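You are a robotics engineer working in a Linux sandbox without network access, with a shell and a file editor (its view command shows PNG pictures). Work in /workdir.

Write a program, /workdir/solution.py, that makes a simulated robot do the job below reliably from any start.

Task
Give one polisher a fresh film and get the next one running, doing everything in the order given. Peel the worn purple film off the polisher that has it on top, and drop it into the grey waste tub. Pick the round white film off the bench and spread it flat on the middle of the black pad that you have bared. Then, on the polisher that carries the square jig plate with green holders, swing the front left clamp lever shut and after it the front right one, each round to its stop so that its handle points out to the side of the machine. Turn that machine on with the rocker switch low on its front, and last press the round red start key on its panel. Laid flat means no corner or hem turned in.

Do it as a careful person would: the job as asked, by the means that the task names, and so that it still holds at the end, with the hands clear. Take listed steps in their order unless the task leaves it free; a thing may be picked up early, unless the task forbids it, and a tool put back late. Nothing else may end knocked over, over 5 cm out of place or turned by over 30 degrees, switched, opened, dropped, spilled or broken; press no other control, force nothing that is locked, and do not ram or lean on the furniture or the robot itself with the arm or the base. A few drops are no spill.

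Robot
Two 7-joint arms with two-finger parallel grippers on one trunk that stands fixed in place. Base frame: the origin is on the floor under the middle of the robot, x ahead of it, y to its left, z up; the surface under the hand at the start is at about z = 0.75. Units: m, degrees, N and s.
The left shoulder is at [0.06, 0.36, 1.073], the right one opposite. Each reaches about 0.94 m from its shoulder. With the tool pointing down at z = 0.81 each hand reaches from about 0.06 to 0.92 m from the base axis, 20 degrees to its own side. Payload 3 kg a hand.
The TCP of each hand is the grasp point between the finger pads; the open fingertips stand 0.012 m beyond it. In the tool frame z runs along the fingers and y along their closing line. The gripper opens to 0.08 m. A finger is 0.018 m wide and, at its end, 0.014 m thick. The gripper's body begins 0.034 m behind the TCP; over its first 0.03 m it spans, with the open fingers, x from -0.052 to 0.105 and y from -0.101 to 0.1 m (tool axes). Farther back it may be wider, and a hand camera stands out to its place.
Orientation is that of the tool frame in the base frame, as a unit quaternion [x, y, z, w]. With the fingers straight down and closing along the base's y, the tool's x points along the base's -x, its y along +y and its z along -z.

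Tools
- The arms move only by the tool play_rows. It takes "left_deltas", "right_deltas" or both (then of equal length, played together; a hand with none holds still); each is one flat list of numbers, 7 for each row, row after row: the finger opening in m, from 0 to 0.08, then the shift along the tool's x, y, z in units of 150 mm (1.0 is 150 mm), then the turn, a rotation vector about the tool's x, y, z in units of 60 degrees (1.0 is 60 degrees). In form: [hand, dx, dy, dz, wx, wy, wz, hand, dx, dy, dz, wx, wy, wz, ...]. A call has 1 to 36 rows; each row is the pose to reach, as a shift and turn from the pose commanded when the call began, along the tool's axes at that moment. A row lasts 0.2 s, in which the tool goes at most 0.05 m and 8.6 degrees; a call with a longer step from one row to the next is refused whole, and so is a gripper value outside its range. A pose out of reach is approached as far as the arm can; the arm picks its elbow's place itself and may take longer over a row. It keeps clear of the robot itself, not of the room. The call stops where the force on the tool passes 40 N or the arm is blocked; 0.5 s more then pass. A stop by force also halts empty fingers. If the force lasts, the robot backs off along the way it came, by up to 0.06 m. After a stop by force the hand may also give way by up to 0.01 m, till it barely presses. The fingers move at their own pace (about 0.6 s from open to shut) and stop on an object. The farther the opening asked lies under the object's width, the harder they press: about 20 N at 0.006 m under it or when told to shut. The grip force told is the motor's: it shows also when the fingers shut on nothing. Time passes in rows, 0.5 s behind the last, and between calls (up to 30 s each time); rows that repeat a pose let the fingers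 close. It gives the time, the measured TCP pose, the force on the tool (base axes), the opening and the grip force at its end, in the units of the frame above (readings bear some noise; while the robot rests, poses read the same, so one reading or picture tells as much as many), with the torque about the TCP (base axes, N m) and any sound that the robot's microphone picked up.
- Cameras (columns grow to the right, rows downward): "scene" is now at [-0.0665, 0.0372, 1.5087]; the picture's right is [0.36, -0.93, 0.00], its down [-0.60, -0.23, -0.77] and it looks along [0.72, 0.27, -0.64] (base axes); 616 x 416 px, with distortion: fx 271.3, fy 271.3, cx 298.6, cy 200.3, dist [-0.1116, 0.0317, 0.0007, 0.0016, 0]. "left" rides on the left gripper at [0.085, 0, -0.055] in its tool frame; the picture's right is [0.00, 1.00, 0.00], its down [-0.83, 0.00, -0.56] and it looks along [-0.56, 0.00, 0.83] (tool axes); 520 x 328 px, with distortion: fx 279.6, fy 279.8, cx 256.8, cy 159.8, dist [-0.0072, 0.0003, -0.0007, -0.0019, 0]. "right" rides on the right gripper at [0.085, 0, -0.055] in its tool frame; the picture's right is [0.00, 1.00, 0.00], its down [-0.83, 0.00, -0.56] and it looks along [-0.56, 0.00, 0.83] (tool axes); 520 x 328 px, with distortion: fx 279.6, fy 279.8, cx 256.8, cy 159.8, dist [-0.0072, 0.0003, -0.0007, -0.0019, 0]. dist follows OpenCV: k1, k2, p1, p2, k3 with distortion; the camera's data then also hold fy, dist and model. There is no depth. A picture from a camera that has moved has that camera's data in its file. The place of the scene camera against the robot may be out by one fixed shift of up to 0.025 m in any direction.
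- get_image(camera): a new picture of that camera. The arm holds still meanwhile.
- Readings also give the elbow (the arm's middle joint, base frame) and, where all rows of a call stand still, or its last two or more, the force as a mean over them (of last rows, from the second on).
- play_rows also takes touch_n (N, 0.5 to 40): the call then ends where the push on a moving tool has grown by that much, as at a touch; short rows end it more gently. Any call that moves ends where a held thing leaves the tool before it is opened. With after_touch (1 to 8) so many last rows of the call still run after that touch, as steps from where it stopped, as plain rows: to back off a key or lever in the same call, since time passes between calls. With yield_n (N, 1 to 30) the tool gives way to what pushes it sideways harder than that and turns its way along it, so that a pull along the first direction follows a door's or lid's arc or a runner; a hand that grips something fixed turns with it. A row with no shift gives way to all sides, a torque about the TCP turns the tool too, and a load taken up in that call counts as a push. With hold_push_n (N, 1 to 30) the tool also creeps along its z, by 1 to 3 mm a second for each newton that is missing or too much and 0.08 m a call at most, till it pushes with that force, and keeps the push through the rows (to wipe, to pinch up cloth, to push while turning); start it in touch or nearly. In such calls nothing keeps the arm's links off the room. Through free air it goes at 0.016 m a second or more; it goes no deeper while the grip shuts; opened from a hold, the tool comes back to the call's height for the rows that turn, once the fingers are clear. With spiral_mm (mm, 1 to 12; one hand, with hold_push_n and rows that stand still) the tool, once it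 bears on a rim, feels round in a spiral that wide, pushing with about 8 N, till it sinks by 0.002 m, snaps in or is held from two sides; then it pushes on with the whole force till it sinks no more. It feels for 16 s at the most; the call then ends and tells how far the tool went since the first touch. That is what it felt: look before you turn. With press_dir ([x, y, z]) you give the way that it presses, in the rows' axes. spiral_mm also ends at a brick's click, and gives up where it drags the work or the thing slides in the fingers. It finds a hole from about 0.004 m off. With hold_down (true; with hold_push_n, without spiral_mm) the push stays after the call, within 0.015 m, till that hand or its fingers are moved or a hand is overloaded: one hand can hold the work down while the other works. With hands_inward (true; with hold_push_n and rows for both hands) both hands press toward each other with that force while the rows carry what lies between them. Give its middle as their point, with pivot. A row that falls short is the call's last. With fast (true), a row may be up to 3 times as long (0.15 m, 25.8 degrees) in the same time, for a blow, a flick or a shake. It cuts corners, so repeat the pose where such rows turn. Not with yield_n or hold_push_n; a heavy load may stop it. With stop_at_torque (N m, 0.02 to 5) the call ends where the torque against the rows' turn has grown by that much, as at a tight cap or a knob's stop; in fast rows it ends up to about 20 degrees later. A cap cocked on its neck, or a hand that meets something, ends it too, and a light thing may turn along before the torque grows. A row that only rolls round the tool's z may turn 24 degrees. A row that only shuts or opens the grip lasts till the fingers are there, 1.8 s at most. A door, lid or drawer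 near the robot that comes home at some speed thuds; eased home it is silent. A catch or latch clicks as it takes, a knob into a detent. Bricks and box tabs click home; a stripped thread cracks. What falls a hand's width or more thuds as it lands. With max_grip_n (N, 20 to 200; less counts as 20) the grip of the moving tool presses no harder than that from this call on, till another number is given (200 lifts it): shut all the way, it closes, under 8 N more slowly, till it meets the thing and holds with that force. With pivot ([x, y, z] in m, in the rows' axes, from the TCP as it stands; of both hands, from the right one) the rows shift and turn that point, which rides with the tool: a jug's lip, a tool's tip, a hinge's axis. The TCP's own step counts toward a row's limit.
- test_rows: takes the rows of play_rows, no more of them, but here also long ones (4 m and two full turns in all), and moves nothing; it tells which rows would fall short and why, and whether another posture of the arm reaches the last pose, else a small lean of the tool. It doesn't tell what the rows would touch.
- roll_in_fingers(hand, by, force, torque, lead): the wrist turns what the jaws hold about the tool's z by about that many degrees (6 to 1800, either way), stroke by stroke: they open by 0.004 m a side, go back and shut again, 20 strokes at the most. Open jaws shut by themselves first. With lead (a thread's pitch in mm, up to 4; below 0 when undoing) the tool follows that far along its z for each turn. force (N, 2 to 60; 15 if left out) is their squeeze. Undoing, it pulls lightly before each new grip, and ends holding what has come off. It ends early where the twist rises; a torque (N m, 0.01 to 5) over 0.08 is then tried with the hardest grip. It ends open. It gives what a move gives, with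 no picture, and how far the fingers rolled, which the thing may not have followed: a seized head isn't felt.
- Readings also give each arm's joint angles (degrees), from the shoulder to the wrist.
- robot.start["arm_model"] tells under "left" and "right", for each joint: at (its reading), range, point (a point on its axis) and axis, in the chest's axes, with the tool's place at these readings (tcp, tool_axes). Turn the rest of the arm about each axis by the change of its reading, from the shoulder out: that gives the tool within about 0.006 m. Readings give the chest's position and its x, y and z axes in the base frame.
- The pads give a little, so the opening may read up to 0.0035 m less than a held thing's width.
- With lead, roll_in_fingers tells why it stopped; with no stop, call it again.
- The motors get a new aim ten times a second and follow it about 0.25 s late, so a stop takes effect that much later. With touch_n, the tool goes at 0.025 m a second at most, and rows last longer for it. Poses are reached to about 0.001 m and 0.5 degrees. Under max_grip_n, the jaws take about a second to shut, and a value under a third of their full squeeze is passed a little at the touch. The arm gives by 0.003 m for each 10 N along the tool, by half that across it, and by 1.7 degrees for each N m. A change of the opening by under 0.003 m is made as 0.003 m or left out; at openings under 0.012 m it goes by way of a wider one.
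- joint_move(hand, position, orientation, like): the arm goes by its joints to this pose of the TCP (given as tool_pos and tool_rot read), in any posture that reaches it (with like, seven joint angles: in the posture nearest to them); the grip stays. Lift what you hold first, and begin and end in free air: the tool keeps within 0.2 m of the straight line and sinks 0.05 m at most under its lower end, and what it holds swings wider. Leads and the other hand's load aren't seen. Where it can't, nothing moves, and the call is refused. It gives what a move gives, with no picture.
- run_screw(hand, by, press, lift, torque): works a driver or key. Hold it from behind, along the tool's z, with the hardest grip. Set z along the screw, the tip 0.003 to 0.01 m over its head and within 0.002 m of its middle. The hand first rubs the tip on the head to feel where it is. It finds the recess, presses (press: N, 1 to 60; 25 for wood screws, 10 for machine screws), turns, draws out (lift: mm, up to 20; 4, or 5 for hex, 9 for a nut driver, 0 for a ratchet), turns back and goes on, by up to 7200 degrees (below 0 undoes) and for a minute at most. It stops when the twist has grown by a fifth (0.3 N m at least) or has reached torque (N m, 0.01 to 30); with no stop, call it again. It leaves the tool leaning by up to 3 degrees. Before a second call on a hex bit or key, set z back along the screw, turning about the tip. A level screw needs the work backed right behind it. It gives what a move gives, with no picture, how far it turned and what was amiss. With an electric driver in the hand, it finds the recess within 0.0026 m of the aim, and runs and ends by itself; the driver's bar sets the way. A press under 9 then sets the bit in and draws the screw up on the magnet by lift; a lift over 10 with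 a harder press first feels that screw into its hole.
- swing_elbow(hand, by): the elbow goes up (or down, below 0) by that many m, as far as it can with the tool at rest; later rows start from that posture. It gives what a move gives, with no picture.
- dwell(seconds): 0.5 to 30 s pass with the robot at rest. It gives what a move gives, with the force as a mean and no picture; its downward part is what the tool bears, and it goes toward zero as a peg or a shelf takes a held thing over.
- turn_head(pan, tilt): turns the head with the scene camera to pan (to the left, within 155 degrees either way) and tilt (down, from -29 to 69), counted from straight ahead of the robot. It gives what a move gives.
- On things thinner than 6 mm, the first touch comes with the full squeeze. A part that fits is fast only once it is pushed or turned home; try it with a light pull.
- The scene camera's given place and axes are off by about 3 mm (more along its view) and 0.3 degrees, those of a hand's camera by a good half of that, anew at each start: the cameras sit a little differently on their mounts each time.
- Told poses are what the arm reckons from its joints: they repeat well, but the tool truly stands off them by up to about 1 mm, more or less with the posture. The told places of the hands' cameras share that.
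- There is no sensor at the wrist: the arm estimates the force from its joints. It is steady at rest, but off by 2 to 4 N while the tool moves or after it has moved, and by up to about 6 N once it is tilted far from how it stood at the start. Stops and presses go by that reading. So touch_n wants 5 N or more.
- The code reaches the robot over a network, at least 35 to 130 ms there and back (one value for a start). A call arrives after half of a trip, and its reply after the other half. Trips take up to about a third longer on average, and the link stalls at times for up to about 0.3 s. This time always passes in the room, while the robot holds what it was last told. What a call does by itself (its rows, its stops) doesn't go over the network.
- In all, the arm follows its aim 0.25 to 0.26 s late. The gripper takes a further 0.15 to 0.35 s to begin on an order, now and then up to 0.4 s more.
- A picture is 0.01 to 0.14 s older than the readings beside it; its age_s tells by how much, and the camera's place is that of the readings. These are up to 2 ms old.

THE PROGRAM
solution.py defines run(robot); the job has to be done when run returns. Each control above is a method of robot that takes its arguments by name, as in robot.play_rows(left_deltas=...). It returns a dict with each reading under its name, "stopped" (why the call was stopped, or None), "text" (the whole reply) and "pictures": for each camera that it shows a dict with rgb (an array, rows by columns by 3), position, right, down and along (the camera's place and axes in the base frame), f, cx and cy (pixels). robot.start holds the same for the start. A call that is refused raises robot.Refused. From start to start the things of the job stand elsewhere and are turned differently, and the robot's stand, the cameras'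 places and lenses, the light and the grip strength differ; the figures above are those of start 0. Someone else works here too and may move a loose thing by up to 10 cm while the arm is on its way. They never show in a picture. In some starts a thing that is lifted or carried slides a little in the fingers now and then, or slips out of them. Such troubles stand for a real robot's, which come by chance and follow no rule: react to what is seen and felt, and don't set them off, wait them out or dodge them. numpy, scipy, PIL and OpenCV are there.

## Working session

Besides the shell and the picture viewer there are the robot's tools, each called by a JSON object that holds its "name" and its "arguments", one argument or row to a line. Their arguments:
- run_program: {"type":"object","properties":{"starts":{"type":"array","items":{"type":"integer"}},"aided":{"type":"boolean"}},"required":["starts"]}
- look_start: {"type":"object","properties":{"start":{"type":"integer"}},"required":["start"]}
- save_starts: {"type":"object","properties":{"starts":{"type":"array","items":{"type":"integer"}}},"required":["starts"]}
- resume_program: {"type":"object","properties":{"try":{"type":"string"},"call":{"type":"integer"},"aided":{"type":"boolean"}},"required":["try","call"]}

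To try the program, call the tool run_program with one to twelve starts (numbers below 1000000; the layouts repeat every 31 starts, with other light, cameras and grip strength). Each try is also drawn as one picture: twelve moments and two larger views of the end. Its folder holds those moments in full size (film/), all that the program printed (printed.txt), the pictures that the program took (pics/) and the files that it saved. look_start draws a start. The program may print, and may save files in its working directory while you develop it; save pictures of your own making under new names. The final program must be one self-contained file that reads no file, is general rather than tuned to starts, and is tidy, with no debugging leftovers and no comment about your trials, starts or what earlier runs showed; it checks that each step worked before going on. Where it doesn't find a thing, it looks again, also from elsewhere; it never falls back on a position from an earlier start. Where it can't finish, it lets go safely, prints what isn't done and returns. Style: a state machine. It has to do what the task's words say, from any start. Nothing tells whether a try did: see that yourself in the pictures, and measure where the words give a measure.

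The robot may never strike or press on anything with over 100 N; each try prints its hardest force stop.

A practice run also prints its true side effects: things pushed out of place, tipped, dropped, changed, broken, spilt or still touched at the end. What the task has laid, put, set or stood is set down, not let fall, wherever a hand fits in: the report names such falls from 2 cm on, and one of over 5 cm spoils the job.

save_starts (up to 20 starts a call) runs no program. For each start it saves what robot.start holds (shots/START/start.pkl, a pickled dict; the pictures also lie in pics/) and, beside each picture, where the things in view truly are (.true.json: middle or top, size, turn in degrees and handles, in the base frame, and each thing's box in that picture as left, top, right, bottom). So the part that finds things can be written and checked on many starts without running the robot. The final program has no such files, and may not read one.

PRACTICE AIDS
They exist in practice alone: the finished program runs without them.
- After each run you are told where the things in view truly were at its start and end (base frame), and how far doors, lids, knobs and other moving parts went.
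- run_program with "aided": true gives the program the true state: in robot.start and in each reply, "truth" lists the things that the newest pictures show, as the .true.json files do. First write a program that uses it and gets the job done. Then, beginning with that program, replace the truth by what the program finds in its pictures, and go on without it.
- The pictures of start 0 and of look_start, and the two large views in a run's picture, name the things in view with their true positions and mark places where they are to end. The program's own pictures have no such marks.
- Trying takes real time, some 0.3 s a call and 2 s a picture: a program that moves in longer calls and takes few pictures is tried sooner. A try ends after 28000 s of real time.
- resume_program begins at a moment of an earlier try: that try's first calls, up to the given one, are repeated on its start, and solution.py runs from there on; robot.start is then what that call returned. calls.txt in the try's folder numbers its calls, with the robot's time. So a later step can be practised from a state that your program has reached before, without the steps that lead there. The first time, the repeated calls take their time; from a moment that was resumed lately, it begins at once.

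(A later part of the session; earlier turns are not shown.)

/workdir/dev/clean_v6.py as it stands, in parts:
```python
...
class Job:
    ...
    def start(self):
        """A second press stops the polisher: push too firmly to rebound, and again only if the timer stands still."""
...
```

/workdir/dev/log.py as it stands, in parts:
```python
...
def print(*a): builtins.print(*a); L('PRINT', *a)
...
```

{"name": "run_program", "arguments": {
  "starts": [332,333,334,335,336,337,338,339,340]
}}

```text
start 332: the program ran to its end; ended at 195 s after 126 calls; force stops 0; side effects: none; picture: runs/063_start332/film.png
truly, at the start (base frame, m): polishing film middle [0.562, 0.469, 1.019], its own corners [[0.517, 0.514, 1.019], [0.517, 0.424, 1.019], [0.607, 0.424, 1.019], [0.607, 0.514, 1.019]], 100% lying open; waste water tub middle [0.265, 0.184, 0.8], turned -104.0 degrees; polishing film middle [0.29, 0.45, 0.75], its own corners [[0.245, 0.495, 0.75], [0.245, 0.405, 0.75], [0.335, 0.405, 0.75], [0.335, 0.495, 0.75]], 100% lying open; first polisher pad seat top [0.562, 0.469, 1.019], turned -90.0 degrees; front left clamp lever middle [0.458, 0.064, 1.043], turned to 115.0 degrees (shut 0.0, open 115.0); front right clamp lever middle [0.452, -0.112, 1.043], turned to 115.0 degrees (shut 0.0, open 115.0); mains switch middle [0.389, -0.102, 0.785], turned to -12.0 degrees (shut -12.0, open 12.0); start key middle [0.409, -0.075, 0.87], slid to -0.0 (shut 0.0, open 0.001); front right clamp lever middle [0.447, 0.374, 1.043], turned to 112.0 degrees (shut 0.0, open 115.0); green-holder polishing jig middle [0.561, -0.022, 1.029], turned -91.0 degrees; back right clamp lever middle [0.651, -0.131, 1.043], turned to 0.0 degrees (shut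 0.0, open 115.0); back right clamp lever middle [0.663, 0.376, 1.043], turned to 115.0 degrees (shut 0.0, open 115.0); rubber polishing pad middle [0.562, 0.469, 1.016], turned -90.0 degrees; back left clamp lever middle [0.658, 0.084, 1.043], turned to 0.0 degrees (shut 0.0, open 115.0); platen middle [0.562, 0.469, 1.008], turned to -0.0 degrees (shut 0.0, open 360.0); front left clamp lever middle [0.451, 0.551, 1.043], turned to 115.0 degrees (shut 0.0, open 115.0)
truly, at the end (base frame, m): polishing film middle [0.265, 0.182, 0.775], its own corners [[0.205, 0.189, 0.785], [0.257, 0.123, 0.791], [0.321, 0.17, 0.754], [0.271, 0.24, 0.756]], 94% lying open; waste water tub middle [0.265, 0.184, 0.8], turned -104.0 degrees; polishing film middle [0.562, 0.466, 1.019], its own corners [[0.517, 0.511, 1.019], [0.517, 0.421, 1.019], [0.607, 0.422, 1.019], [0.606, 0.511, 1.019]], 100% lying open; first polisher pad seat top [0.562, 0.469, 1.019], turned -90.0 degrees; front left clamp lever middle [0.464, 0.086, 1.043], turned to 0.0 degrees (shut 0.0, open 115.0); front right clamp lever middle [0.469, -0.129, 1.043], turned to 0.0 degrees (shut 0.0, open 115.0); mains switch middle [0.389, -0.102, 0.785], turned to 12.0 degrees (shut -12.0, open 12.0); start key middle [0.409, -0.075, 0.87], slid to -0.0 (shut 0.0, open 0.001); front right clamp lever middle [0.447, 0.374, 1.043], turned to 112.0 degrees (shut 0.0, open 115.0); front left clamp lever middle [0.451, 0.551, 1.043], turned to 115.0 degrees (shut 0.0, open 115.0); front left clamp lever middle [0.617, -0.715, 1.043], turned to 115.0 degrees (shut 0.0, open 115.0); rubber polishing pad middle [0.562, 0.469, 1.016], turned -90.0 degrees; platen middle [0.562, 0.469, 1.008], turned to 0.0 degrees (shut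 0.0, open 360.0); bottle cap middle [0.51, -0.455, 0.902], turned -70.0 degrees; start key middle [0.404, 0.412, 0.87], slid to -0.0 (shut 0.0, open 0.001); clear key middle [0.404, 0.434, 0.87], slid to -0.0 (shut 0.0, open 0.001)
truly, parts that move: front left clamp lever turns from 0 (shut) to 115 (open) degrees: 115 at the start, -0 to 115 on the way, 0 at the end; front right clamp lever turns from 0 (shut) to 115 (open) degrees: 115 at the start, -0 to 115 on the way, 0 at the end; mains switch turns from -12 (shut) to 12 (open) degrees: -12 at the start, -12 to 12 on the way, 12 at the end; start key slides from 0 (shut) to 1 (open) mm: -0 at the start, -0 to 1.2 on the way, -0 at the end; front right clamp lever turns from 0 (shut) to 115 (open) degrees: 112 at the start, 112 to 112 on the way, 112 at the end; back right clamp lever turns from 0 (shut) to 115 (open) degrees: 0 at the start, 0 to 0 on the way, 0 at the end; back right clamp lever turns from 0 (shut) to 115 (open) degrees: 115 at the start, 115 to 115 on the way, 115 at the end; back left clamp lever turns from 0 (shut) to 115 (open) degrees: 0 at the start, 0 to 115 on the way, 0 at the end
Could not press its start key: the timer stands still.
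The job is done.

start 333: the program ran to its end; ended at 208 s after 124 calls; force stops 0; side effects: none; picture: runs/063_start333/film.png
truly, at the start (base frame, m): polishing film middle [0.762, 0.469, 1.019], its own corners [[0.717, 0.514, 1.019], [0.717, 0.424, 1.019], [0.807, 0.424, 1.019], [0.807, 0.514, 1.019]], 100% lying open; waste water tub middle [0.461, 0.249, 0.8], turned 89.0 degrees; polishing film middle [0.49, 0.45, 0.75], its own corners [[0.445, 0.495, 0.75], [0.445, 0.405, 0.75], [0.535, 0.405, 0.75], [0.535, 0.495, 0.75]], 100% lying open; first polisher pad seat top [0.762, 0.469, 1.019], turned -90.0 degrees; front left clamp lever middle [0.658, 0.064, 1.043], turned to 115.0 degrees (shut 0.0, open 115.0); front right clamp lever middle [0.652, -0.112, 1.043], turned to 115.0 degrees (shut 0.0, open 115.0); mains switch middle [0.589, -0.102, 0.785], turned to -12.0 degrees (shut -12.0, open 12.0); start key middle [0.609, -0.075, 0.87], slid to -0.0 (shut 0.0, open 0.001); front right clamp lever middle [0.647, 0.374, 1.043], turned to 112.0 degrees (shut 0.0, open 115.0); green-holder polishing jig middle [0.761, -0.023, 1.029], turned -91.0 degrees; clear key middle [0.609, -0.053, 0.87], slid to -0.0 (shut 0.0, open 0.001); jog key middle [0.61, -0.03, 0.87], slid to -0.0 (shut 0.0, open 0.001); front left clamp lever middle [0.651, 0.551, 1.043], turned to 115.0 degrees (shut 0.0, open 115.0); bottle cap middle [0.613, 0.167, 0.902], turned -70.0 degrees; down key middle [0.61, -0.008, 0.87], slid to -0.0 (shut 0.0, open 0.001); up key middle [0.61, 0.014, 0.87], slid to -0.0 (shut 0.0, open 0.001)
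truly, at the end (base frame, m): polishing film middle [0.461, 0.246, 0.767], its own corners [[0.415, 0.21, 0.754], [0.496, 0.194, 0.771], [0.508, 0.282, 0.755], [0.428, 0.298, 0.76]], 100% lying open; waste water tub middle [0.461, 0.249, 0.8], turned 89.0 degrees; polishing film middle [0.761, 0.47, 1.019], its own corners [[0.713, 0.512, 1.019], [0.719, 0.422, 1.019], [0.809, 0.428, 1.02], [0.803, 0.518, 1.019]], 100% lying open; first polisher pad seat top [0.762, 0.469, 1.019], turned -90.0 degrees; front left clamp lever middle [0.664, 0.086, 1.043], turned to 0.0 degrees (shut 0.0, open 115.0); front right clamp lever middle [0.669, -0.129, 1.043], turned to 0.0 degrees (shut 0.0, open 115.0); mains switch middle [0.589, -0.102, 0.785], turned to 12.0 degrees (shut -12.0, open 12.0); start key middle [0.609, -0.075, 0.87], slid to -0.0 (shut 0.0, open 0.001); front right clamp lever middle [0.647, 0.374, 1.043], turned to 112.0 degrees (shut 0.0, open 115.0); front left clamp lever middle [0.651, 0.551, 1.043], turned to 115.0 degrees (shut 0.0, open 115.0); rubber polishing pad middle [0.762, 0.469, 1.016], turned -90.0 degrees; platen middle [0.762, 0.469, 1.008], turned to 0.0 degrees (shut 0.0, open 360.0); back right clamp lever middle [0.863, 0.375, 1.043], turned to 115.0 degrees (shut 0.0, open 115.0); back left clamp lever middle [0.861, 0.552, 1.043], turned to 115.0 degrees (shut 0.0, open 115.0); bottle cap middle [0.613, 0.167, 0.902], turned -70.0 degrees; first fibre polisher middle [0.73, 0.466, 0.912], turned -90.0 degrees
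truly, parts that move: front left clamp lever turns from 0 (shut) to 115 (open) degrees: 115 at the start, -0 to 115 on the way, 0 at the end; front right clamp lever turns from 0 (shut) to 115 (open) degrees: 115 at the start, -0 to 115 on the way, 0 at the end; mains switch turns from -12 (shut) to 12 (open) degrees: -12 at the start, -12 to 12 on the way, 12 at the end; start key slides from 0 (shut) to 1 (open) mm: -0 at the start, -0 to 1.2 on the way, -0 at the end; front right clamp lever turns from 0 (shut) to 115 (open) degrees: 112 at the start, 112 to 112 on the way, 112 at the end; clear key slides from 0 (shut) to 1 (open) mm: -0 at the start, -0 to -0 on the way, -0 at the end; jog key slides from 0 (shut) to 1 (open) mm: -0 at the start, -0 to -0 on the way, -0 at the end; front left clamp lever turns from 0 (shut) to 115 (open) degrees: 115 at the start, 115 to 115 on the way, 115 at the end
The job is done.

start 334: the program ran to its end; ended at 160 s after 96 calls; force stops 0; side effects: none; picture: runs/063_start334/film.png
truly, at the start (base frame, m): polishing film middle [0.612, 0.419, 1.019], its own corners [[0.567, 0.464, 1.019], [0.567, 0.374, 1.019], [0.657, 0.374, 1.019], [0.657, 0.464, 1.019]], 100% lying open; waste water tub middle [0.325, 0.164, 0.8], turned -92.0 degrees; polishing film middle [0.34, 0.4, 0.75], its own corners [[0.295, 0.445, 0.75], [0.295, 0.355, 0.75], [0.385, 0.355, 0.75], [0.385, 0.445, 0.75]], 100% lying open; first polisher pad seat top [0.612, 0.419, 1.019], turned -90.0 degrees; front left clamp lever middle [0.508, 0.014, 1.043], turned to 115.0 degrees (shut 0.0, open 115.0); front right clamp lever middle [0.502, -0.162, 1.043], turned to 115.0 degrees (shut 0.0, open 115.0); mains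 switch middle [0.439, -0.152, 0.785], turned to -12.0 degrees (shut -12.0, open 12.0); start key middle [0.459, -0.125, 0.87], slid to -0.0 (shut 0.0, open 0.001); green-holder polishing jig middle [0.611, -0.072, 1.029], turned -91.0 degrees; front right clamp lever middle [0.497, 0.324, 1.043], turned to 112.0 degrees (shut 0.0, open 115.0); back right clamp lever middle [0.701, -0.181, 1.043], turned to 0.0 degrees (shut 0.0, open 115.0); back left clamp lever middle [0.708, 0.034, 1.043], turned to 0.0 degrees (shut 0.0, open 115.0); front left clamp lever middle [0.501, 0.501, 1.043], turned to 115.0 degrees (shut 0.0, open 115.0); rubber polishing pad middle [0.612, 0.419, 1.016], turned -90.0 degrees; back right clamp lever middle [0.713, 0.326, 1.043], turned to 115.0 degrees (shut 0.0, open 115.0); platen middle [0.612, 0.419, 1.008], turned to -0.0 degrees (shut 0.0, open 360.0)
truly, at the end (base frame, m): polishing film middle [0.324, 0.16, 0.774], its own corners [[0.265, 0.161, 0.793], [0.324, 0.098, 0.778], [0.383, 0.158, 0.754], [0.323, 0.22, 0.766]], 97% lying open; waste water tub middle [0.325, 0.164, 0.8], turned -92.0 degrees; polishing film middle [0.612, 0.418, 1.019], its own corners [[0.56, 0.454, 1.019], [0.576, 0.365, 1.019], [0.664, 0.382, 1.019], [0.648, 0.47, 1.019]], 100% lying open; first polisher pad seat top [0.612, 0.419, 1.019], turned -90.0 degrees; front left clamp lever middle [0.514, 0.036, 1.043], turned to 0.0 degrees (shut 0.0, open 115.0); front right clamp lever middle [0.519, -0.179, 1.043], turned to 0.0 degrees (shut 0.0, open 115.0); mains switch middle [0.439, -0.152, 0.785], turned to 12.0 degrees (shut -12.0, open 12.0); start key middle [0.459, -0.125, 0.87], slid to -0.0 (shut 0.0, open 0.001); front right clamp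 lever middle [0.497, 0.324, 1.043], turned to 112.0 degrees (shut 0.0, open 115.0); front left clamp lever middle [0.501, 0.501, 1.043], turned to 115.0 degrees (shut 0.0, open 115.0); rubber polishing pad middle [0.612, 0.419, 1.016], turned -90.0 degrees; platen middle [0.612, 0.419, 1.008], turned to 0.0 degrees (shut 0.0, open 360.0); bottle cap middle [0.56, -0.505, 0.902], turned -70.0 degrees; front left clamp lever middle [0.667, -0.765, 1.043], turned to 115.0 degrees (shut 0.0, open 115.0); start key middle [0.454, 0.362, 0.87], slid to -0.0 (shut 0.0, open 0.001); clear key middle [0.454, 0.384, 0.87], slid to -0.0 (shut 0.0, open 0.001)
truly, parts that move: front left clamp lever turns from 0 (shut) to 115 (open) degrees: 115 at the start, -0 to 115 on the way, 0 at the end; front right clamp lever turns from 0 (shut) to 115 (open) degrees: 115 at the start, -0 to 115 on the way, 0 at the end; mains switch turns from -12 (shut) to 12 (open) degrees: -12 at the start, -12 to 12 on the way, 12 at the end; start key slides from 0 (shut) to 1 (open) mm: -0 at the start, -0 to 1.2 on the way, -0 at the end; front right clamp lever turns from 0 (shut) to 115 (open) degrees: 112 at the start, 112 to 112 on the way, 112 at the end; back right clamp lever turns from 0 (shut) to 115 (open) degrees: 0 at the start, 0 to 0 on the way, 0 at the end; back left clamp lever turns from 0 (shut) to 115 (open) degrees: 0 at the start, 0 to 115 on the way, 0 at the end; front left clamp lever turns from 0 (shut) to 115 (open) degrees: 115 at the start, 115 to 115 on the way, 115 at the end
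The job is done.

start 335: the program ran to its end; ended at 167 s after 97 calls; force stops 0; side effects: none; picture: runs/063_start335/film.png
truly, at the start (base frame, m): polishing film middle [0.712, 0.419, 1.019], its own corners [[0.667, 0.464, 1.019], [0.667, 0.374, 1.019], [0.757, 0.374, 1.019], [0.757, 0.464, 1.019]], 100% lying open; waste water tub middle [0.431, 0.134, 0.8], turned -96.0 degrees; polishing film middle [0.44, 0.4, 0.75], its own corners [[0.395, 0.445, 0.75], [0.395, 0.355, 0.75], [0.485, 0.355, 0.75], [0.485, 0.445, 0.75]], 100% lying open; first polisher pad seat top [0.712, 0.419, 1.019], turned -90.0 degrees; front left clamp lever middle [0.608, 0.014, 1.043], turned to 115.0 degrees (shut 0.0, open 115.0); front right clamp lever middle [0.602, -0.162, 1.043], turned to 115.0 degrees (shut 0.0, open 115.0); mains switch middle [0.539, -0.152, 0.785], turned to -12.0 degrees (shut -12.0, open 12.0); start key middle [0.559, -0.125, 0.87], slid to -0.0 (shut 0.0, open 0.001); front right clamp lever middle [0.597, 0.324, 1.043], turned to 112.0 degrees (shut 0.0, open 115.0); green-holder polishing jig middle [0.711, -0.073, 1.029], turned -91.0 degrees; front left clamp lever middle [0.601, 0.501, 1.043], turned to 115.0 degrees (shut 0.0, open 115.0); rubber polishing pad middle [0.712, 0.419, 1.016], turned -90.0 degrees; back right clamp lever middle [0.813, 0.325, 1.043], turned to 115.0 degrees (shut 0.0, open 115.0); platen middle [0.712, 0.419, 1.008], turned to -0.0 degrees (shut 0.0, open 360.0); back right clamp lever middle [0.801, -0.181, 1.043], turned to 0.0 degrees (shut 0.0, open 115.0); clear key middle [0.559, -0.103, 0.87], slid to -0.0 (shut 0.0, open 0.001)
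truly, at the end (base frame, m): polishing film middle [0.428, 0.131, 0.766], its own corners [[0.372, 0.144, 0.792], [0.415, 0.069, 0.767], [0.488, 0.118, 0.755], [0.438, 0.192, 0.759]], 100% lying open; waste water tub middle [0.431, 0.134, 0.8], turned -96.0 degrees; polishing film middle [0.712, 0.421, 1.019], its own corners [[0.666, 0.465, 1.019], [0.667, 0.375, 1.019], [0.757, 0.376, 1.019], [0.756, 0.466, 1.019]], 100% lying open; first polisher pad seat top [0.712, 0.419, 1.019], turned -90.0 degrees; front left clamp lever middle [0.614, 0.036, 1.043], turned to 0.0 degrees (shut 0.0, open 115.0); front right clamp lever middle [0.619, -0.179, 1.043], turned to 0.0 degrees (shut 0.0, open 115.0); mains switch middle [0.539, -0.152, 0.785], turned to 12.0 degrees (shut -12.0, open 12.0); start key middle [0.559, -0.125, 0.87], slid to -0.0 (shut 0.0, open 0.001); front right clamp lever middle [0.597, 0.324, 1.043], turned to 112.0 degrees (shut 0.0, open 115.0); front left clamp lever middle [0.601, 0.501, 1.043], turned to 115.0 degrees (shut 0.0, open 115.0); rubber polishing pad middle [0.712, 0.419, 1.016], turned -90.0 degrees; platen middle [0.712, 0.419, 1.008], turned to -0.0 degrees (shut 0.0, open 360.0); start key middle [0.554, 0.361, 0.87], slid to -0.0 (shut 0.0, open 0.001); back right clamp lever middle [0.813, 0.325, 1.043], turned to 115.0 degrees (shut 0.0, open 115.0); back left clamp lever middle [0.811, 0.502, 1.043], turned to 115.0 degrees (shut 0.0, open 115.0); bottle cap middle [0.66, -0.505, 0.902], turned -70.0 degrees
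truly, parts that move: front left clamp lever turns from 0 (shut) to 115 (open) degrees: 115 at the start, -0 to 115 on the way, 0 at the end; front right clamp lever turns from 0 (shut) to 115 (open) degrees: 115 at the start, -0 to 115 on the way, 0 at the end; mains switch turns from -12 (shut) to 12 (open) degrees: -12 at the start, -12 to 12 on the way, 12 at the end; start key slides from 0 (shut) to 1 (open) mm: -0 at the start, -0 to 1.2 on the way, -0 at the end; front right clamp lever turns from 0 (shut) to 115 (open) degrees: 112 at the start, 112 to 112 on the way, 112 at the end; front left clamp lever turns from 0 (shut) to 115 (open) degrees: 115 at the start, 115 to 115 on the way, 115 at the end; back right clamp lever turns from 0 (shut) to 115 (open) degrees: 115 at the start, 115 to 115 on the way, 115 at the end; platen turns from 0 (shut) to 360 (open) degrees: -0 at the start, -6718.2 to -0 on the way, -0 at the end
The job is done.

start 336: the program ran to its end; ended at 156 s after 95 calls; force stops 0; side effects: none; picture: runs/063_start336/film.png
truly, at the start (base frame, m): polishing film middle [0.762, 0.469, 1.019], its own corners [[0.717, 0.514, 1.019], [0.717, 0.424, 1.019], [0.807, 0.424, 1.019], [0.807, 0.514, 1.019]], 100% lying open; waste water tub middle [0.46, 0.127, 0.8], turned 87.0 degrees; polishing film middle [0.49, 0.45, 0.75], its own corners [[0.445, 0.495, 0.75], [0.445, 0.405, 0.75], [0.535, 0.405, 0.75], [0.535, 0.495, 0.75]], 100% lying open; first polisher pad seat top [0.762, 0.469, 1.019], turned -90.0 degrees; front left clamp lever middle [0.658, 0.064, 1.043], turned to 115.0 degrees (shut 0.0, open 115.0); front right clamp lever middle [0.652, -0.112, 1.043], turned to 115.0 degrees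 (shut 0.0, open 115.0); mains switch middle [0.589, -0.102, 0.785], turned to -12.0 degrees (shut -12.0, open 12.0); start key middle [0.609, -0.075, 0.87], slid to -0.0 (shut 0.0, open 0.001); front right clamp lever middle [0.647, 0.374, 1.043], turned to 112.0 degrees (shut 0.0, open 115.0); green-holder polishing jig middle [0.761, -0.022, 1.029], turned -91.0 degrees; front left clamp lever middle [0.651, 0.551, 1.043], turned to 115.0 degrees (shut 0.0, open 115.0); back right clamp lever middle [0.851, -0.131, 1.043], turned to 0.0 degrees (shut 0.0, open 115.0); clear key middle [0.609, -0.053, 0.87], slid to -0.0 (shut 0.0, open 0.001); jog key middle [0.61, -0.03, 0.87], slid to -0.0 (shut 0.0, open 0.001); down key middle [0.61, -0.008, 0.87], slid to -0.0 (shut 0.0, open 0.001); up key middle [0.61, 0.015, 0.87], slid to -0.0 (shut 0.0, open 0.001)
truly, at the end (base frame, m): polishing film middle [0.46, 0.135, 0.766], its own corners [[0.415, 0.096, 0.764], [0.495, 0.086, 0.769], [0.509, 0.172, 0.764], [0.424, 0.184, 0.759]], 97% lying open; waste water tub middle [0.46, 0.127, 0.8], turned 87.0 degrees; polishing film middle [0.762, 0.468, 1.019], its own corners [[0.716, 0.512, 1.019], [0.719, 0.422, 1.019], [0.809, 0.425, 1.019], [0.806, 0.514, 1.019]], 100% lying open; first polisher pad seat top [0.762, 0.469, 1.019], turned -90.0 degrees; front left clamp lever middle [0.664, 0.086, 1.043], turned to 0.0 degrees (shut 0.0, open 115.0); front right clamp lever middle [0.669, -0.129, 1.043], turned to 0.0 degrees (shut 0.0, open 115.0); mains switch middle [0.589, -0.102, 0.785], turned to 12.0 degrees (shut -12.0, open 12.0); start key middle [0.609, -0.075, 0.87], slid to -0.0 (shut 0.0, open 0.001); front right clamp lever middle [0.647, 0.374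, 1.043], turned to 112.0 degrees (shut 0.0, open 115.0); front left clamp lever middle [0.651, 0.551, 1.043], turned to 115.0 degrees (shut 0.0, open 115.0); rubber polishing pad middle [0.762, 0.469, 1.016], turned -90.0 degrees; platen middle [0.762, 0.469, 1.008], turned to 0.0 degrees (shut 0.0, open 360.0); back right clamp lever middle [0.863, 0.376, 1.043], turned to 115.0 degrees (shut 0.0, open 115.0); back left clamp lever middle [0.86, 0.553, 1.043], turned to 115.0 degrees (shut 0.0, open 115.0); bottle cap middle [0.613, 0.167, 0.902], turned -70.0 degrees; first fibre polisher middle [0.73, 0.466, 0.912], turned -90.0 degrees
truly, parts that move: front left clamp lever turns from 0 (shut) to 115 (open) degrees: 115 at the start, -0 to 115 on the way, 0 at the end; front right clamp lever turns from 0 (shut) to 115 (open) degrees: 115 at the start, -0 to 115 on the way, 0 at the end; mains switch turns from -12 (shut) to 12 (open) degrees: -12 at the start, -12 to 12 on the way, 12 at the end; start key slides from 0 (shut) to 1 (open) mm: -0 at the start, -0 to 1.2 on the way, -0 at the end; front right clamp lever turns from 0 (shut) to 115 (open) degrees: 112 at the start, 112 to 112 on the way, 112 at the end; front left clamp lever turns from 0 (shut) to 115 (open) degrees: 115 at the start, 115 to 115 on the way, 115 at the end; back right clamp lever turns from 0 (shut) to 115 (open) degrees: 0 at the start, 0 to 115 on the way, 115 at the end; clear key slides from 0 (shut) to 1 (open) mm: -0 at the start, -0 to -0 on the way, -0 at the end
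The job is done.

start 337: the program ran to its end; ended at 157 s after 96 calls; force stops 0; side effects: none; picture: runs/063_start337/film.png
truly, at the start (base frame, m): polishing film middle [0.662, 0.469, 1.019], its own corners [[0.617, 0.514, 1.019], [0.617, 0.424, 1.019], [0.707, 0.424, 1.019], [0.707, 0.514, 1.019]], 100% lying open; waste water tub middle [0.366, 0.163, 0.8], turned -74.0 degrees; polishing film middle [0.39, 0.45, 0.75], its own corners [[0.345, 0.495, 0.75], [0.345, 0.405, 0.75], [0.435, 0.405, 0.75], [0.435, 0.495, 0.75]], 100% lying open; first polisher pad seat top [0.662, 0.469, 1.019], turned -90.0 degrees; front left clamp lever middle [0.558, 0.064, 1.043], turned to 115.0 degrees (shut 0.0, open 115.0); front right clamp lever middle [0.552, -0.112, 1.043], turned to 115.0 degrees (shut 0.0, open 115.0); mains switch middle [0.489, -0.102, 0.785], turned to -12.0 degrees (shut -12.0, open 12.0); start key middle [0.509, -0.075, 0.87], slid to -0.0 (shut 0.0, open 0.001); front right clamp lever middle [0.547, 0.374, 1.043], turned to 112.0 degrees (shut 0.0, open 115.0); front left clamp lever middle [0.551, 0.551, 1.043], turned to 115.0 degrees (shut 0.0, open 115.0); green-holder polishing jig middle [0.661, -0.022, 1.029], turned -91.0 degrees; rubber polishing pad middle [0.662, 0.469, 1.016], turned -90.0 degrees; platen middle [0.662, 0.469, 1.008], turned to -0.0 degrees (shut 0.0, open 360.0); back right clamp lever middle [0.751, -0.131, 1.043], turned to 0.0 degrees (shut 0.0, open 115.0); bottle cap middle [0.513, 0.167, 0.902], turned -70.0 degrees; back right clamp lever middle [0.763, 0.376, 1.043], turned to 115.0 degrees (shut 0.0, open 115.0)
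truly, at the end (base frame, m): polishing film middle [0.365, 0.163, 0.772], its own corners [[0.376, 0.221, 0.76], [0.307, 0.174, 0.754], [0.359, 0.103, 0.768], [0.423, 0.151, 0.788]], 95% lying open; waste water tub middle [0.366, 0.163, 0.8], turned -74.0 degrees; polishing film middle [0.661, 0.471, 1.019], its own corners [[0.609, 0.508, 1.019], [0.624, 0.419, 1.019], [0.712, 0.434, 1.019], [0.698, 0.523, 1.019]], 100% lying open; first polisher pad seat top [0.662, 0.469, 1.019], turned -90.0 degrees; front left clamp lever middle [0.564, 0.086, 1.043], turned to 0.0 degrees (shut 0.0, open 115.0); front right clamp lever middle [0.569, -0.129, 1.043], turned to 0.0 degrees (shut 0.0, open 115.0); mains switch middle [0.489, -0.102, 0.785], turned to 12.0 degrees (shut -12.0, open 12.0); start key middle [0.509, -0.075, 0.87], slid to -0.0 (shut 0.0, open 0.001); front right clamp lever middle [0.547, 0.374, 1.043], turned to 112.0 degrees (shut 0.0, open 115.0); front left clamp lever middle [0.551, 0.551, 1.043], turned to 115.0 degrees (shut 0.0, open 115.0); rubber polishing pad middle [0.662, 0.469, 1.016], turned -90.0 degrees; platen middle [0.662, 0.469, 1.008], turned to -0.0 degrees (shut 0.0, open 360.0); start key middle [0.504, 0.412, 0.87], slid to -0.0 (shut 0.0, open 0.001); front left clamp lever middle [0.717, -0.715, 1.043], turned to 115.0 degrees (shut 0.0, open 115.0); back right clamp lever middle [0.763, 0.376, 1.043], turned to 115.0 degrees (shut 0.0, open 115.0); bottle cap middle [0.61, -0.455, 0.902], turned -70.0 degrees
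truly, parts that move: front left clamp lever turns from 0 (shut) to 115 (open) degrees: 115 at the start, -0 to 115 on the way, 0 at the end; front right clamp lever turns from 0 (shut) to 115 (open) degrees: 115 at the start, -0 to 115 on the way, 0 at the end; mains switch turns from -12 (shut) to 12 (open) degrees: -12 at the start, -12 to 12 on the way, 12 at the end; start key slides from 0 (shut) to 1 (open) mm: -0 at the start, -0 to 1.2 on the way, -0 at the end; front right clamp lever turns from 0 (shut) to 115 (open) degrees: 112 at the start, 112 to 112 on the way, 112 at the end; front left clamp lever turns from 0 (shut) to 115 (open) degrees: 115 at the start, 115 to 115 on the way, 115 at the end; platen turns from 0 (shut) to 360 (open) degrees: -0 at the start, -6584.9 to -0 on the way, -0 at the end; back right clamp lever turns from 0 (shut) to 115 (open) degrees: 0 at the start, 0 to 0 on the way, 0 at the end
The job is done.

start 338: the program ran to its end; ended at 182 s after 116 calls; force stops 0; side effects: none; picture: runs/063_start338/film.png
truly, at the start (base frame, m): polishing film middle [0.812, 0.419, 1.019], its own corners [[0.767, 0.464, 1.019], [0.767, 0.374, 1.019], [0.857, 0.374, 1.019], [0.857, 0.464, 1.019]], 100% lying open; waste water tub middle [0.506, 0.198, 0.8], turned -92.0 degrees; polishing film middle [0.54, 0.4, 0.75], its own corners [[0.495, 0.445, 0.75], [0.495, 0.355, 0.75], [0.585, 0.355, 0.75], [0.585, 0.445, 0.75]], 100% lying open; first polisher pad seat top [0.812, 0.419, 1.019], turned -90.0 degrees; front left clamp lever middle [0.708, 0.014, 1.043], turned to 115.0 degrees (shut 0.0, open 115.0); front right clamp lever middle [0.702, -0.162, 1.043], turned to 115.0 degrees (shut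 0.0, open 115.0); mains switch middle [0.639, -0.152, 0.785], turned to -12.0 degrees (shut -12.0, open 12.0); start key middle [0.659, -0.125, 0.87], slid to -0.0 (shut 0.0, open 0.001); front right clamp lever middle [0.697, 0.324, 1.043], turned to 112.0 degrees (shut 0.0, open 115.0); front left clamp lever middle [0.701, 0.501, 1.043], turned to 115.0 degrees (shut 0.0, open 115.0); rubber polishing pad middle [0.812, 0.419, 1.016], turned -90.0 degrees; platen middle [0.812, 0.419, 1.008], turned to -0.0 degrees (shut 0.0, open 360.0); back right clamp lever middle [0.913, 0.326, 1.043], turned to 115.0 degrees (shut 0.0, open 115.0); bottle cap middle [0.663, 0.117, 0.902], turned -70.0 degrees; start key middle [0.654, 0.362, 0.87], slid to -0.0 (shut 0.0, open 0.001); clear key middle [0.654, 0.384, 0.87], slid to -0.0 (shut 0.0, open 0.001)
truly, at the end (base frame, m): polishing film middle [0.506, 0.198, 0.768], its own corners [[0.46, 0.16, 0.76], [0.54, 0.147, 0.762], [0.552, 0.236, 0.756], [0.471, 0.249, 0.764]], 100% lying open; waste water tub middle [0.506, 0.198, 0.8], turned -92.0 degrees; polishing film middle [0.809, 0.417, 1.019], its own corners [[0.758, 0.455, 1.019], [0.771, 0.366, 1.019], [0.86, 0.379, 1.019], [0.847, 0.468, 1.019]], 100% lying open; first polisher pad seat top [0.812, 0.419, 1.019], turned -90.0 degrees; front left clamp lever middle [0.714, 0.036, 1.043], turned to 0.0 degrees (shut 0.0, open 115.0); front right clamp lever middle [0.719, -0.179, 1.043], turned to 0.0 degrees (shut 0.0, open 115.0); mains switch middle [0.639, -0.152, 0.785], turned to 12.0 degrees (shut -12.0, open 12.0); start key middle [0.659, -0.125, 0.87], slid to -0.0 (shut 0.0, open 0.001); front right clamp lever middle [0.697, 0.324, 1.043], turned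 to 112.0 degrees (shut 0.0, open 115.0); front left clamp lever middle [0.701, 0.501, 1.043], turned to 115.0 degrees (shut 0.0, open 115.0); rubber polishing pad middle [0.812, 0.419, 1.016], turned -90.0 degrees; platen middle [0.812, 0.419, 1.008], turned to 0.0 degrees (shut 0.0, open 360.0); start key middle [0.654, 0.362, 0.87], slid to -0.0 (shut 0.0, open 0.001); back right clamp lever middle [0.913, 0.326, 1.043], turned to 115.0 degrees (shut 0.0, open 115.0); back left clamp lever middle [0.91, 0.503, 1.043], turned to 115.0 degrees (shut 0.0, open 115.0); bottle cap middle [0.663, 0.117, 0.902], turned -70.0 degrees
truly, parts that move: front left clamp lever turns from 0 (shut) to 115 (open) degrees: 115 at the start, -0 to 115 on the way, 0 at the end; front right clamp lever turns from 0 (shut) to 115 (open) degrees: 115 at the start, -0 to 115 on the way, 0 at the end; mains switch turns from -12 (shut) to 12 (open) degrees: -12 at the start, -12 to 12 on the way, 12 at the end; start key slides from 0 (shut) to 1 (open) mm: -0 at the start, -0 to 1.2 on the way, -0 at the end; front right clamp lever turns from 0 (shut) to 115 (open) degrees: 112 at the start, 112 to 112 on the way, 112 at the end; front left clamp lever turns from 0 (shut) to 115 (open) degrees: 115 at the start, 115 to 115 on the way, 115 at the end; platen turns from 0 (shut) to 360 (open) degrees: -0 at the start, -6944.1 to -0 on the way, 0 at the end; back right clamp lever turns from 0 (shut) to 115 (open) degrees: 115 at the start, 0 to 115 on the way, 115 at the end
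Could not press its start key: the timer stands still.
The job is done.

start 339: the program ran to its end; ended at 154 s after 96 calls; force stops 0; side effects: none; picture: runs/063_start339/film.png
truly, at the start (base frame, m): polishing film middle [0.612, 0.419, 1.019], its own corners [[0.567, 0.464, 1.019], [0.567, 0.374, 1.019], [0.657, 0.374, 1.019], [0.657, 0.464, 1.019]], 100% lying open; waste water tub middle [0.306, 0.154, 0.8], turned 180.0 degrees; polishing film middle [0.34, 0.4, 0.75], its own corners [[0.295, 0.445, 0.75], [0.295, 0.355, 0.75], [0.385, 0.355, 0.75], [0.385, 0.445, 0.75]], 100% lying open; first polisher pad seat top [0.612, 0.419, 1.019], turned -90.0 degrees; front left clamp lever middle [0.508, 0.014, 1.043], turned to 115.0 degrees (shut 0.0, open 115.0); front right clamp lever middle [0.502, -0.162, 1.043], turned to 115.0 degrees (shut 0.0, open 115.0); mains switch middle [0.439, -0.152, 0.785], turned to -12.0 degrees (shut -12.0, open 12.0); start key middle [0.459, -0.125, 0.87], slid to -0.0 (shut 0.0, open 0.001); front right clamp lever middle [0.497, 0.324, 1.043], turned to 112.0 degrees (shut 0.0, open 115.0); green-holder polishing jig middle [0.611, -0.073, 1.029], turned -91.0 degrees; back right clamp lever middle [0.701, -0.181, 1.043], turned to 0.0 degrees (shut 0.0, open 115.0); front left clamp lever middle [0.501, 0.501, 1.043], turned to 115.0 degrees (shut 0.0, open 115.0); back left clamp lever middle [0.708, 0.034, 1.043], turned to 0.0 degrees (shut 0.0, open 115.0); rubber polishing pad middle [0.612, 0.419, 1.016], turned -90.0 degrees; platen middle [0.612, 0.419, 1.008], turned to -0.0 degrees (shut 0.0, open 360.0); back right clamp lever middle [0.713, 0.325, 1.043], turned to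 115.0 degrees (shut 0.0, open 115.0)
truly, at the end (base frame, m): polishing film middle [0.307, 0.154, 0.768], its own corners [[0.26, 0.194, 0.765], [0.263, 0.111, 0.767], [0.352, 0.113, 0.763], [0.35, 0.197, 0.76]], 100% lying open; waste water tub middle [0.306, 0.154, 0.8], turned 180.0 degrees; polishing film middle [0.61, 0.421, 1.019], its own corners [[0.556, 0.454, 1.019], [0.577, 0.366, 1.019], [0.665, 0.388, 1.021], [0.644, 0.475, 1.019]], 100% lying open; first polisher pad seat top [0.612, 0.419, 1.019], turned -90.0 degrees; front left clamp lever middle [0.514, 0.036, 1.043], turned to 0.0 degrees (shut 0.0, open 115.0); front right clamp lever middle [0.519, -0.179, 1.043], turned to 0.0 degrees (shut 0.0, open 115.0); mains switch middle [0.439, -0.152, 0.785], turned to 12.0 degrees (shut -12.0, open 12.0); start key middle [0.459, -0.125, 0.87], slid to -0.0 (shut 0.0, open 0.001); front right clamp lever middle [0.497, 0.324, 1.043], turned to 112.0 degrees (shut 0.0, open 115.0); front left clamp lever middle [0.501, 0.501, 1.043], turned to 115.0 degrees (shut 0.0, open 115.0); rubber polishing pad middle [0.612, 0.419, 1.016], turned -90.0 degrees; platen middle [0.612, 0.419, 1.008], turned to 0.0 degrees (shut 0.0, open 360.0); bottle cap middle [0.56, -0.505, 0.902], turned -70.0 degrees; front left clamp lever middle [0.667, -0.765, 1.043], turned to 115.0 degrees (shut 0.0, open 115.0); start key middle [0.454, 0.361, 0.87], slid to -0.0 (shut 0.0, open 0.001); clear key middle [0.454, 0.384, 0.87], slid to -0.0 (shut 0.0, open 0.001)
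truly, parts that move: front left clamp lever turns from 0 (shut) to 115 (open) degrees: 115 at the start, -0 to 115 on the way, 0 at the end; front right clamp lever turns from 0 (shut) to 115 (open) degrees: 115 at the start, -0 to 115 on the way, 0 at the end; mains switch turns from -12 (shut) to 12 (open) degrees: -12 at the start, -12 to 12 on the way, 12 at the end; start key slides from 0 (shut) to 1 (open) mm: -0 at the start, -0 to 1.2 on the way, -0 at the end; front right clamp lever turns from 0 (shut) to 115 (open) degrees: 112 at the start, 112 to 112 on the way, 112 at the end; back right clamp lever turns from 0 (shut) to 115 (open) degrees: 0 at the start, 0 to 0 on the way, 0 at the end; front left clamp lever turns from 0 (shut) to 115 (open) degrees: 115 at the start, 115 to 115 on the way, 115 at the end; back left clamp lever turns from 0 (shut) to 115 (open) degrees: 0 at the start, 0 to 115 on the way, 0 at the end
The job is done.

start 340: the program ran to its end; ended at 177 s after 115 calls; force stops 0; side effects: none; picture: runs/063_start340/film.png
truly, at the start (base frame, m): polishing film middle [0.762, 0.369, 1.019], its own corners [[0.717, 0.414, 1.019], [0.717, 0.324, 1.019], [0.807, 0.324, 1.019], [0.807, 0.414, 1.019]], 100% lying open; waste water tub middle [0.468, 0.009, 0.8], turned -117.0 degrees; polishing film middle [0.49, 0.35, 0.75], its own corners [[0.445, 0.395, 0.75], [0.445, 0.305, 0.75], [0.535, 0.305, 0.75], [0.535, 0.395, 0.75]], 100% lying open; first polisher pad seat top [0.762, 0.369, 1.019], turned -90.0 degrees; front left clamp lever middle [0.658, -0.036, 1.043], turned to 115.0 degrees (shut 0.0, open 115.0); front right clamp lever middle [0.652, -0.212, 1.043], turned to 115.0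 degrees (shut 0.0, open 115.0); mains switch middle [0.589, -0.202, 0.785], turned to -12.0 degrees (shut -12.0, open 12.0); start key middle [0.609, -0.175, 0.87], slid to -0.0 (shut 0.0, open 0.001); green-holder polishing jig middle [0.761, -0.123, 1.029], turned -91.0 degrees; front right clamp lever middle [0.647, 0.274, 1.043], turned to 112.0 degrees (shut 0.0, open 115.0); back right clamp lever middle [0.851, -0.231, 1.043], turned to 0.0 degrees (shut 0.0, open 115.0); back left clamp lever middle [0.858, -0.016, 1.043], turned to 0.0 degrees (shut 0.0, open 115.0); clear key middle [0.609, -0.153, 0.87], slid to -0.0 (shut 0.0, open 0.001); jog key middle [0.61, -0.13, 0.87], slid to -0.0 (shut 0.0, open 0.001); down key middle [0.61, -0.108, 0.87], slid to -0.0 (shut 0.0, open 0.001)
truly, at the end (base frame, m): polishing film middle [0.467, 0.009, 0.768], its own corners [[0.411, -0.005, 0.754], [0.475, -0.051, 0.773], [0.523, 0.02, 0.754], [0.458, 0.07, 0.761]], 96% lying open; waste water tub middle [0.468, 0.009, 0.8], turned -117.0 degrees; polishing film middle [0.762, 0.369, 1.019], its own corners [[0.716, 0.413, 1.019], [0.718, 0.323, 1.019], [0.808, 0.326, 1.019], [0.806, 0.415, 1.019]], 100% lying open; first polisher pad seat top [0.762, 0.369, 1.019], turned -90.0 degrees; front left clamp lever middle [0.664, -0.014, 1.043], turned to 0.0 degrees (shut 0.0, open 115.0); front right clamp lever middle [0.669, -0.229, 1.043], turned to 0.0 degrees (shut 0.0, open 115.0); mains switch middle [0.589, -0.202, 0.785], turned to 12.0 degrees (shut -12.0, open 12.0); start key middle [0.609, -0.175, 0.87], slid to -0.0 (shut 0.0, open 0.001); front right clamp lever middle [0.647, 0.274, 1.043], turned to 112.0 degrees (shut 0.0, open 115.0); front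 left clamp lever middle [0.651, 0.451, 1.043], turned to 115.0 degrees (shut 0.0, open 115.0); rubber polishing pad middle [0.762, 0.369, 1.016], turned -90.0 degrees; platen middle [0.762, 0.369, 1.008], turned to 0.0 degrees (shut 0.0, open 360.0); start key middle [0.604, 0.311, 0.87], slid to -0.0 (shut 0.0, open 0.001); clear key middle [0.604, 0.334, 0.87], slid to -0.0 (shut 0.0, open 0.001); jog key middle [0.604, 0.356, 0.87], slid to -0.0 (shut 0.0, open 0.001); down key middle [0.604, 0.379, 0.87], slid to -0.0 (shut 0.0, open 0.001)
truly, parts that move: front left clamp lever turns from 0 (shut) to 115 (open) degrees: 115 at the start, -0 to 115 on the way, 0 at the end; front right clamp lever turns from 0 (shut) to 115 (open) degrees: 115 at the start, -0 to 115 on the way, 0 at the end; mains switch turns from -12 (shut) to 12 (open) degrees: -12 at the start, -12 to 12 on the way, 12 at the end; start key slides from 0 (shut) to 1 (open) mm: -0 at the start, -0 to 1.2 on the way, -0 at the end; front right clamp lever turns from 0 (shut) to 115 (open) degrees: 112 at the start, 112 to 112 on the way, 112 at the end; back right clamp lever turns from 0 (shut) to 115 (open) degrees: 0 at the start, 0 to 115 on the way, 0 at the end; back left clamp lever turns from 0 (shut) to 115 (open) degrees: 0 at the start, 0 to 115 on the way, 0 at the end; clear key slides from 0 (shut) to 1 (open) mm: -0 at the start, -0 to -0 on the way, -0 at the end
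The job is done.
```

```bash
cd /workdir; python3 - <<'E'
import glob
from PIL import Image, ImageDraw
W = Image.new('RGB', (4 * 330, 190 * 4))
for i, s in enumerate((332, 338)):
    ps = sorted(glob.glob('runs/063_start%d/pics/*_left.png' % s))[-8:]
    for j, p in enumerate(ps):
        im = Image.open(p).rotate(180).crop((95, 120, 425, 310))
        ImageDraw.Draw(im).text((4, 4), '%d %s' % (s, p.split('/')[-1]), fill='yellow')
        W.paste(im, (330 * (j % 4), 190 * (2 * i + j // 4)))
W.save('dev/m1.png')
E
tail -34 runs/063_start332/calls.txt | tr '\n' ';'; echo; tail -34 runs/063_start338/calls.txt | tr '\n' ';'
```

```text
93 155.5 s play_rows;94 155.6 s get_image;95 157.2 s play_rows;96 158.6 s play_rows;97 161.8 s play_rows;98 162.8 s play_rows;99 163.9 s play_rows;100 165.1 s play_rows;101 166.5 s play_rows;102 166.6 s get_image;103 168.2 s dwell;104 168.3 s get_image;105 169.3 s play_rows;106 171.4 s play_rows;107 171.5 s get_image;108 172.9 s play_rows;109 174.5 s play_rows;110 174.6 s get_image;111 175.6 s play_rows;112 175.7 s get_image;113 177.3 s dwell;114 177.5 s get_image;115 179.1 s play_rows;116 180.5 s play_rows;117 183.7 s play_rows;118 184.7 s play_rows;119 185.7 s play_rows;120 186.9 s play_rows;121 188.3 s play_rows;122 188.4 s get_image;123 190.1 s dwell;124 190.2 s get_image;125 191.2 s play_rows;126 194.8 s play_rows;
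83 142.9 s play_rows;84 143.0 s get_image;85 144.6 s play_rows;86 146.0 s play_rows;87 149.2 s play_rows;88 150.2 s play_rows;89 151.1 s play_rows;90 152.3 s play_rows;91 153.7 s play_rows;92 153.8 s get_image;93 155.3 s dwell;94 155.4 s get_image;95 156.4 s play_rows;96 158.4 s play_rows;97 158.5 s get_image;98 159.8 s play_rows;99 161.4 s play_rows;100 161.5 s get_image;101 162.5 s play_rows;102 162.6 s get_image;103 164.2 s dwell;104 164.3 s get_image;105 165.8 s play_rows;106 167.2 s play_rows;107 170.4 s play_rows;108 171.4 s play_rows;109 172.6 s play_rows;110 173.7 s play_rows;111 175.1 s play_rows;112 175.2 s get_image;113 176.8 s dwell;114 176.9 s get_image;115 177.9 s play_rows;116 181.5 s play_rows;
```

View /workdir/dev/m1.png

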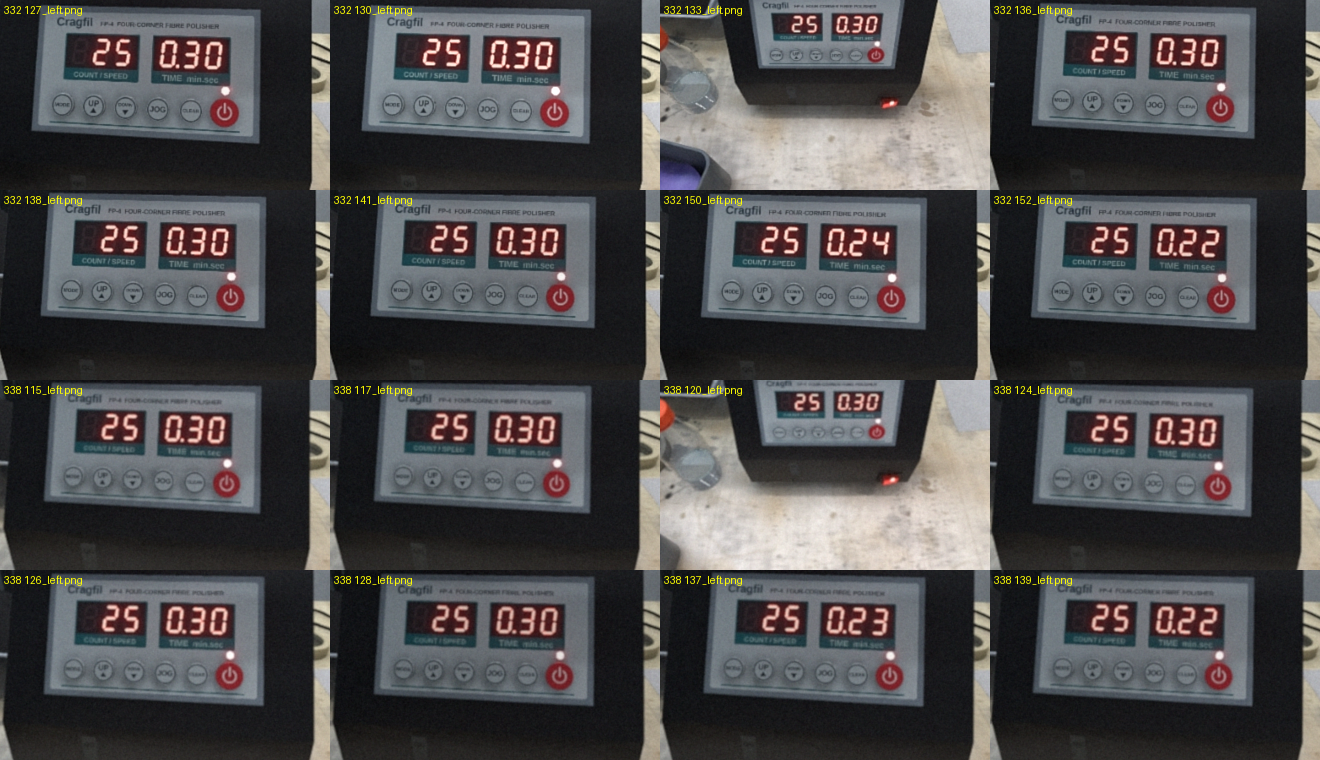

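```bash
cd /workdir; cat dev/x18.py | cut -c1-220; cmp solution.py dev/clean_v6.py && echo same; cat > solution.py <<'E'
def run(robot):
    print(robot.start["text"][:900])
    for cam in ("left", "scene"):
        r = robot.get_image(camera=cam)
        print(cam, [(t["name"], t["centre"], t.get("now")) for t in r.get("truth") or [] if t["name"] in ("platen", "platen crank", "start key", "clear key")])
E
```

```text
def run(robot):
    spy = Spy(robot); job = Job(spy); a = job.left; spy.verbose = False
    job.first = vec(0.705, 0.416, 0, 0); job.tub = vec(0.431, 0.134, 0.85, 84)
    home = vec(0.7095, -0.0700, 0, -0.3)
    def plat(): return [t.get('now') for t in TR['now'] if t['name'] == 'platen' and -0.2 < t['centre'][1] < 0.1]
    def hold(force):
        def f(way, _):
            r = a.play([(a.position, a.rotation)] * 13, hold_push_n=force, press_dir=(way @ a.rotation).tolist(), hold_down=True)
            L('     ', r['left_ft_force'], r['left_tool_pos'], r['stopped'])
        return f
    def stroke(way, _):
        p = a.position.copy()
        r = a.play([(p + d * way, a.rotation) for d in (0.005, 0.009, 0.013, 0.017, 0.017, 0.017)])
        L('     ', r['left_ft_force'], r['left_tool_pos'], r['stopped'])
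    running = False
    for name, f in (('hold12', hold(12)), ('hold18', hold(18)), ('hold7', hold(7)), ('stroke', stroke)):
        a.push_along = f; bad = 0
        for k in range(14):
            job.second = home + vec(0.00015 * k - 0.001, 0, 0, 0)
            job.press(START_KEY, PANEL_IN)
            job.view_displays(); p0 = plat(); spy.dwell(seconds=0.5); a.look(); now = plat() != p0
            bad += now == running; running = now
        L('X', name, 'bad', bad)
same
```

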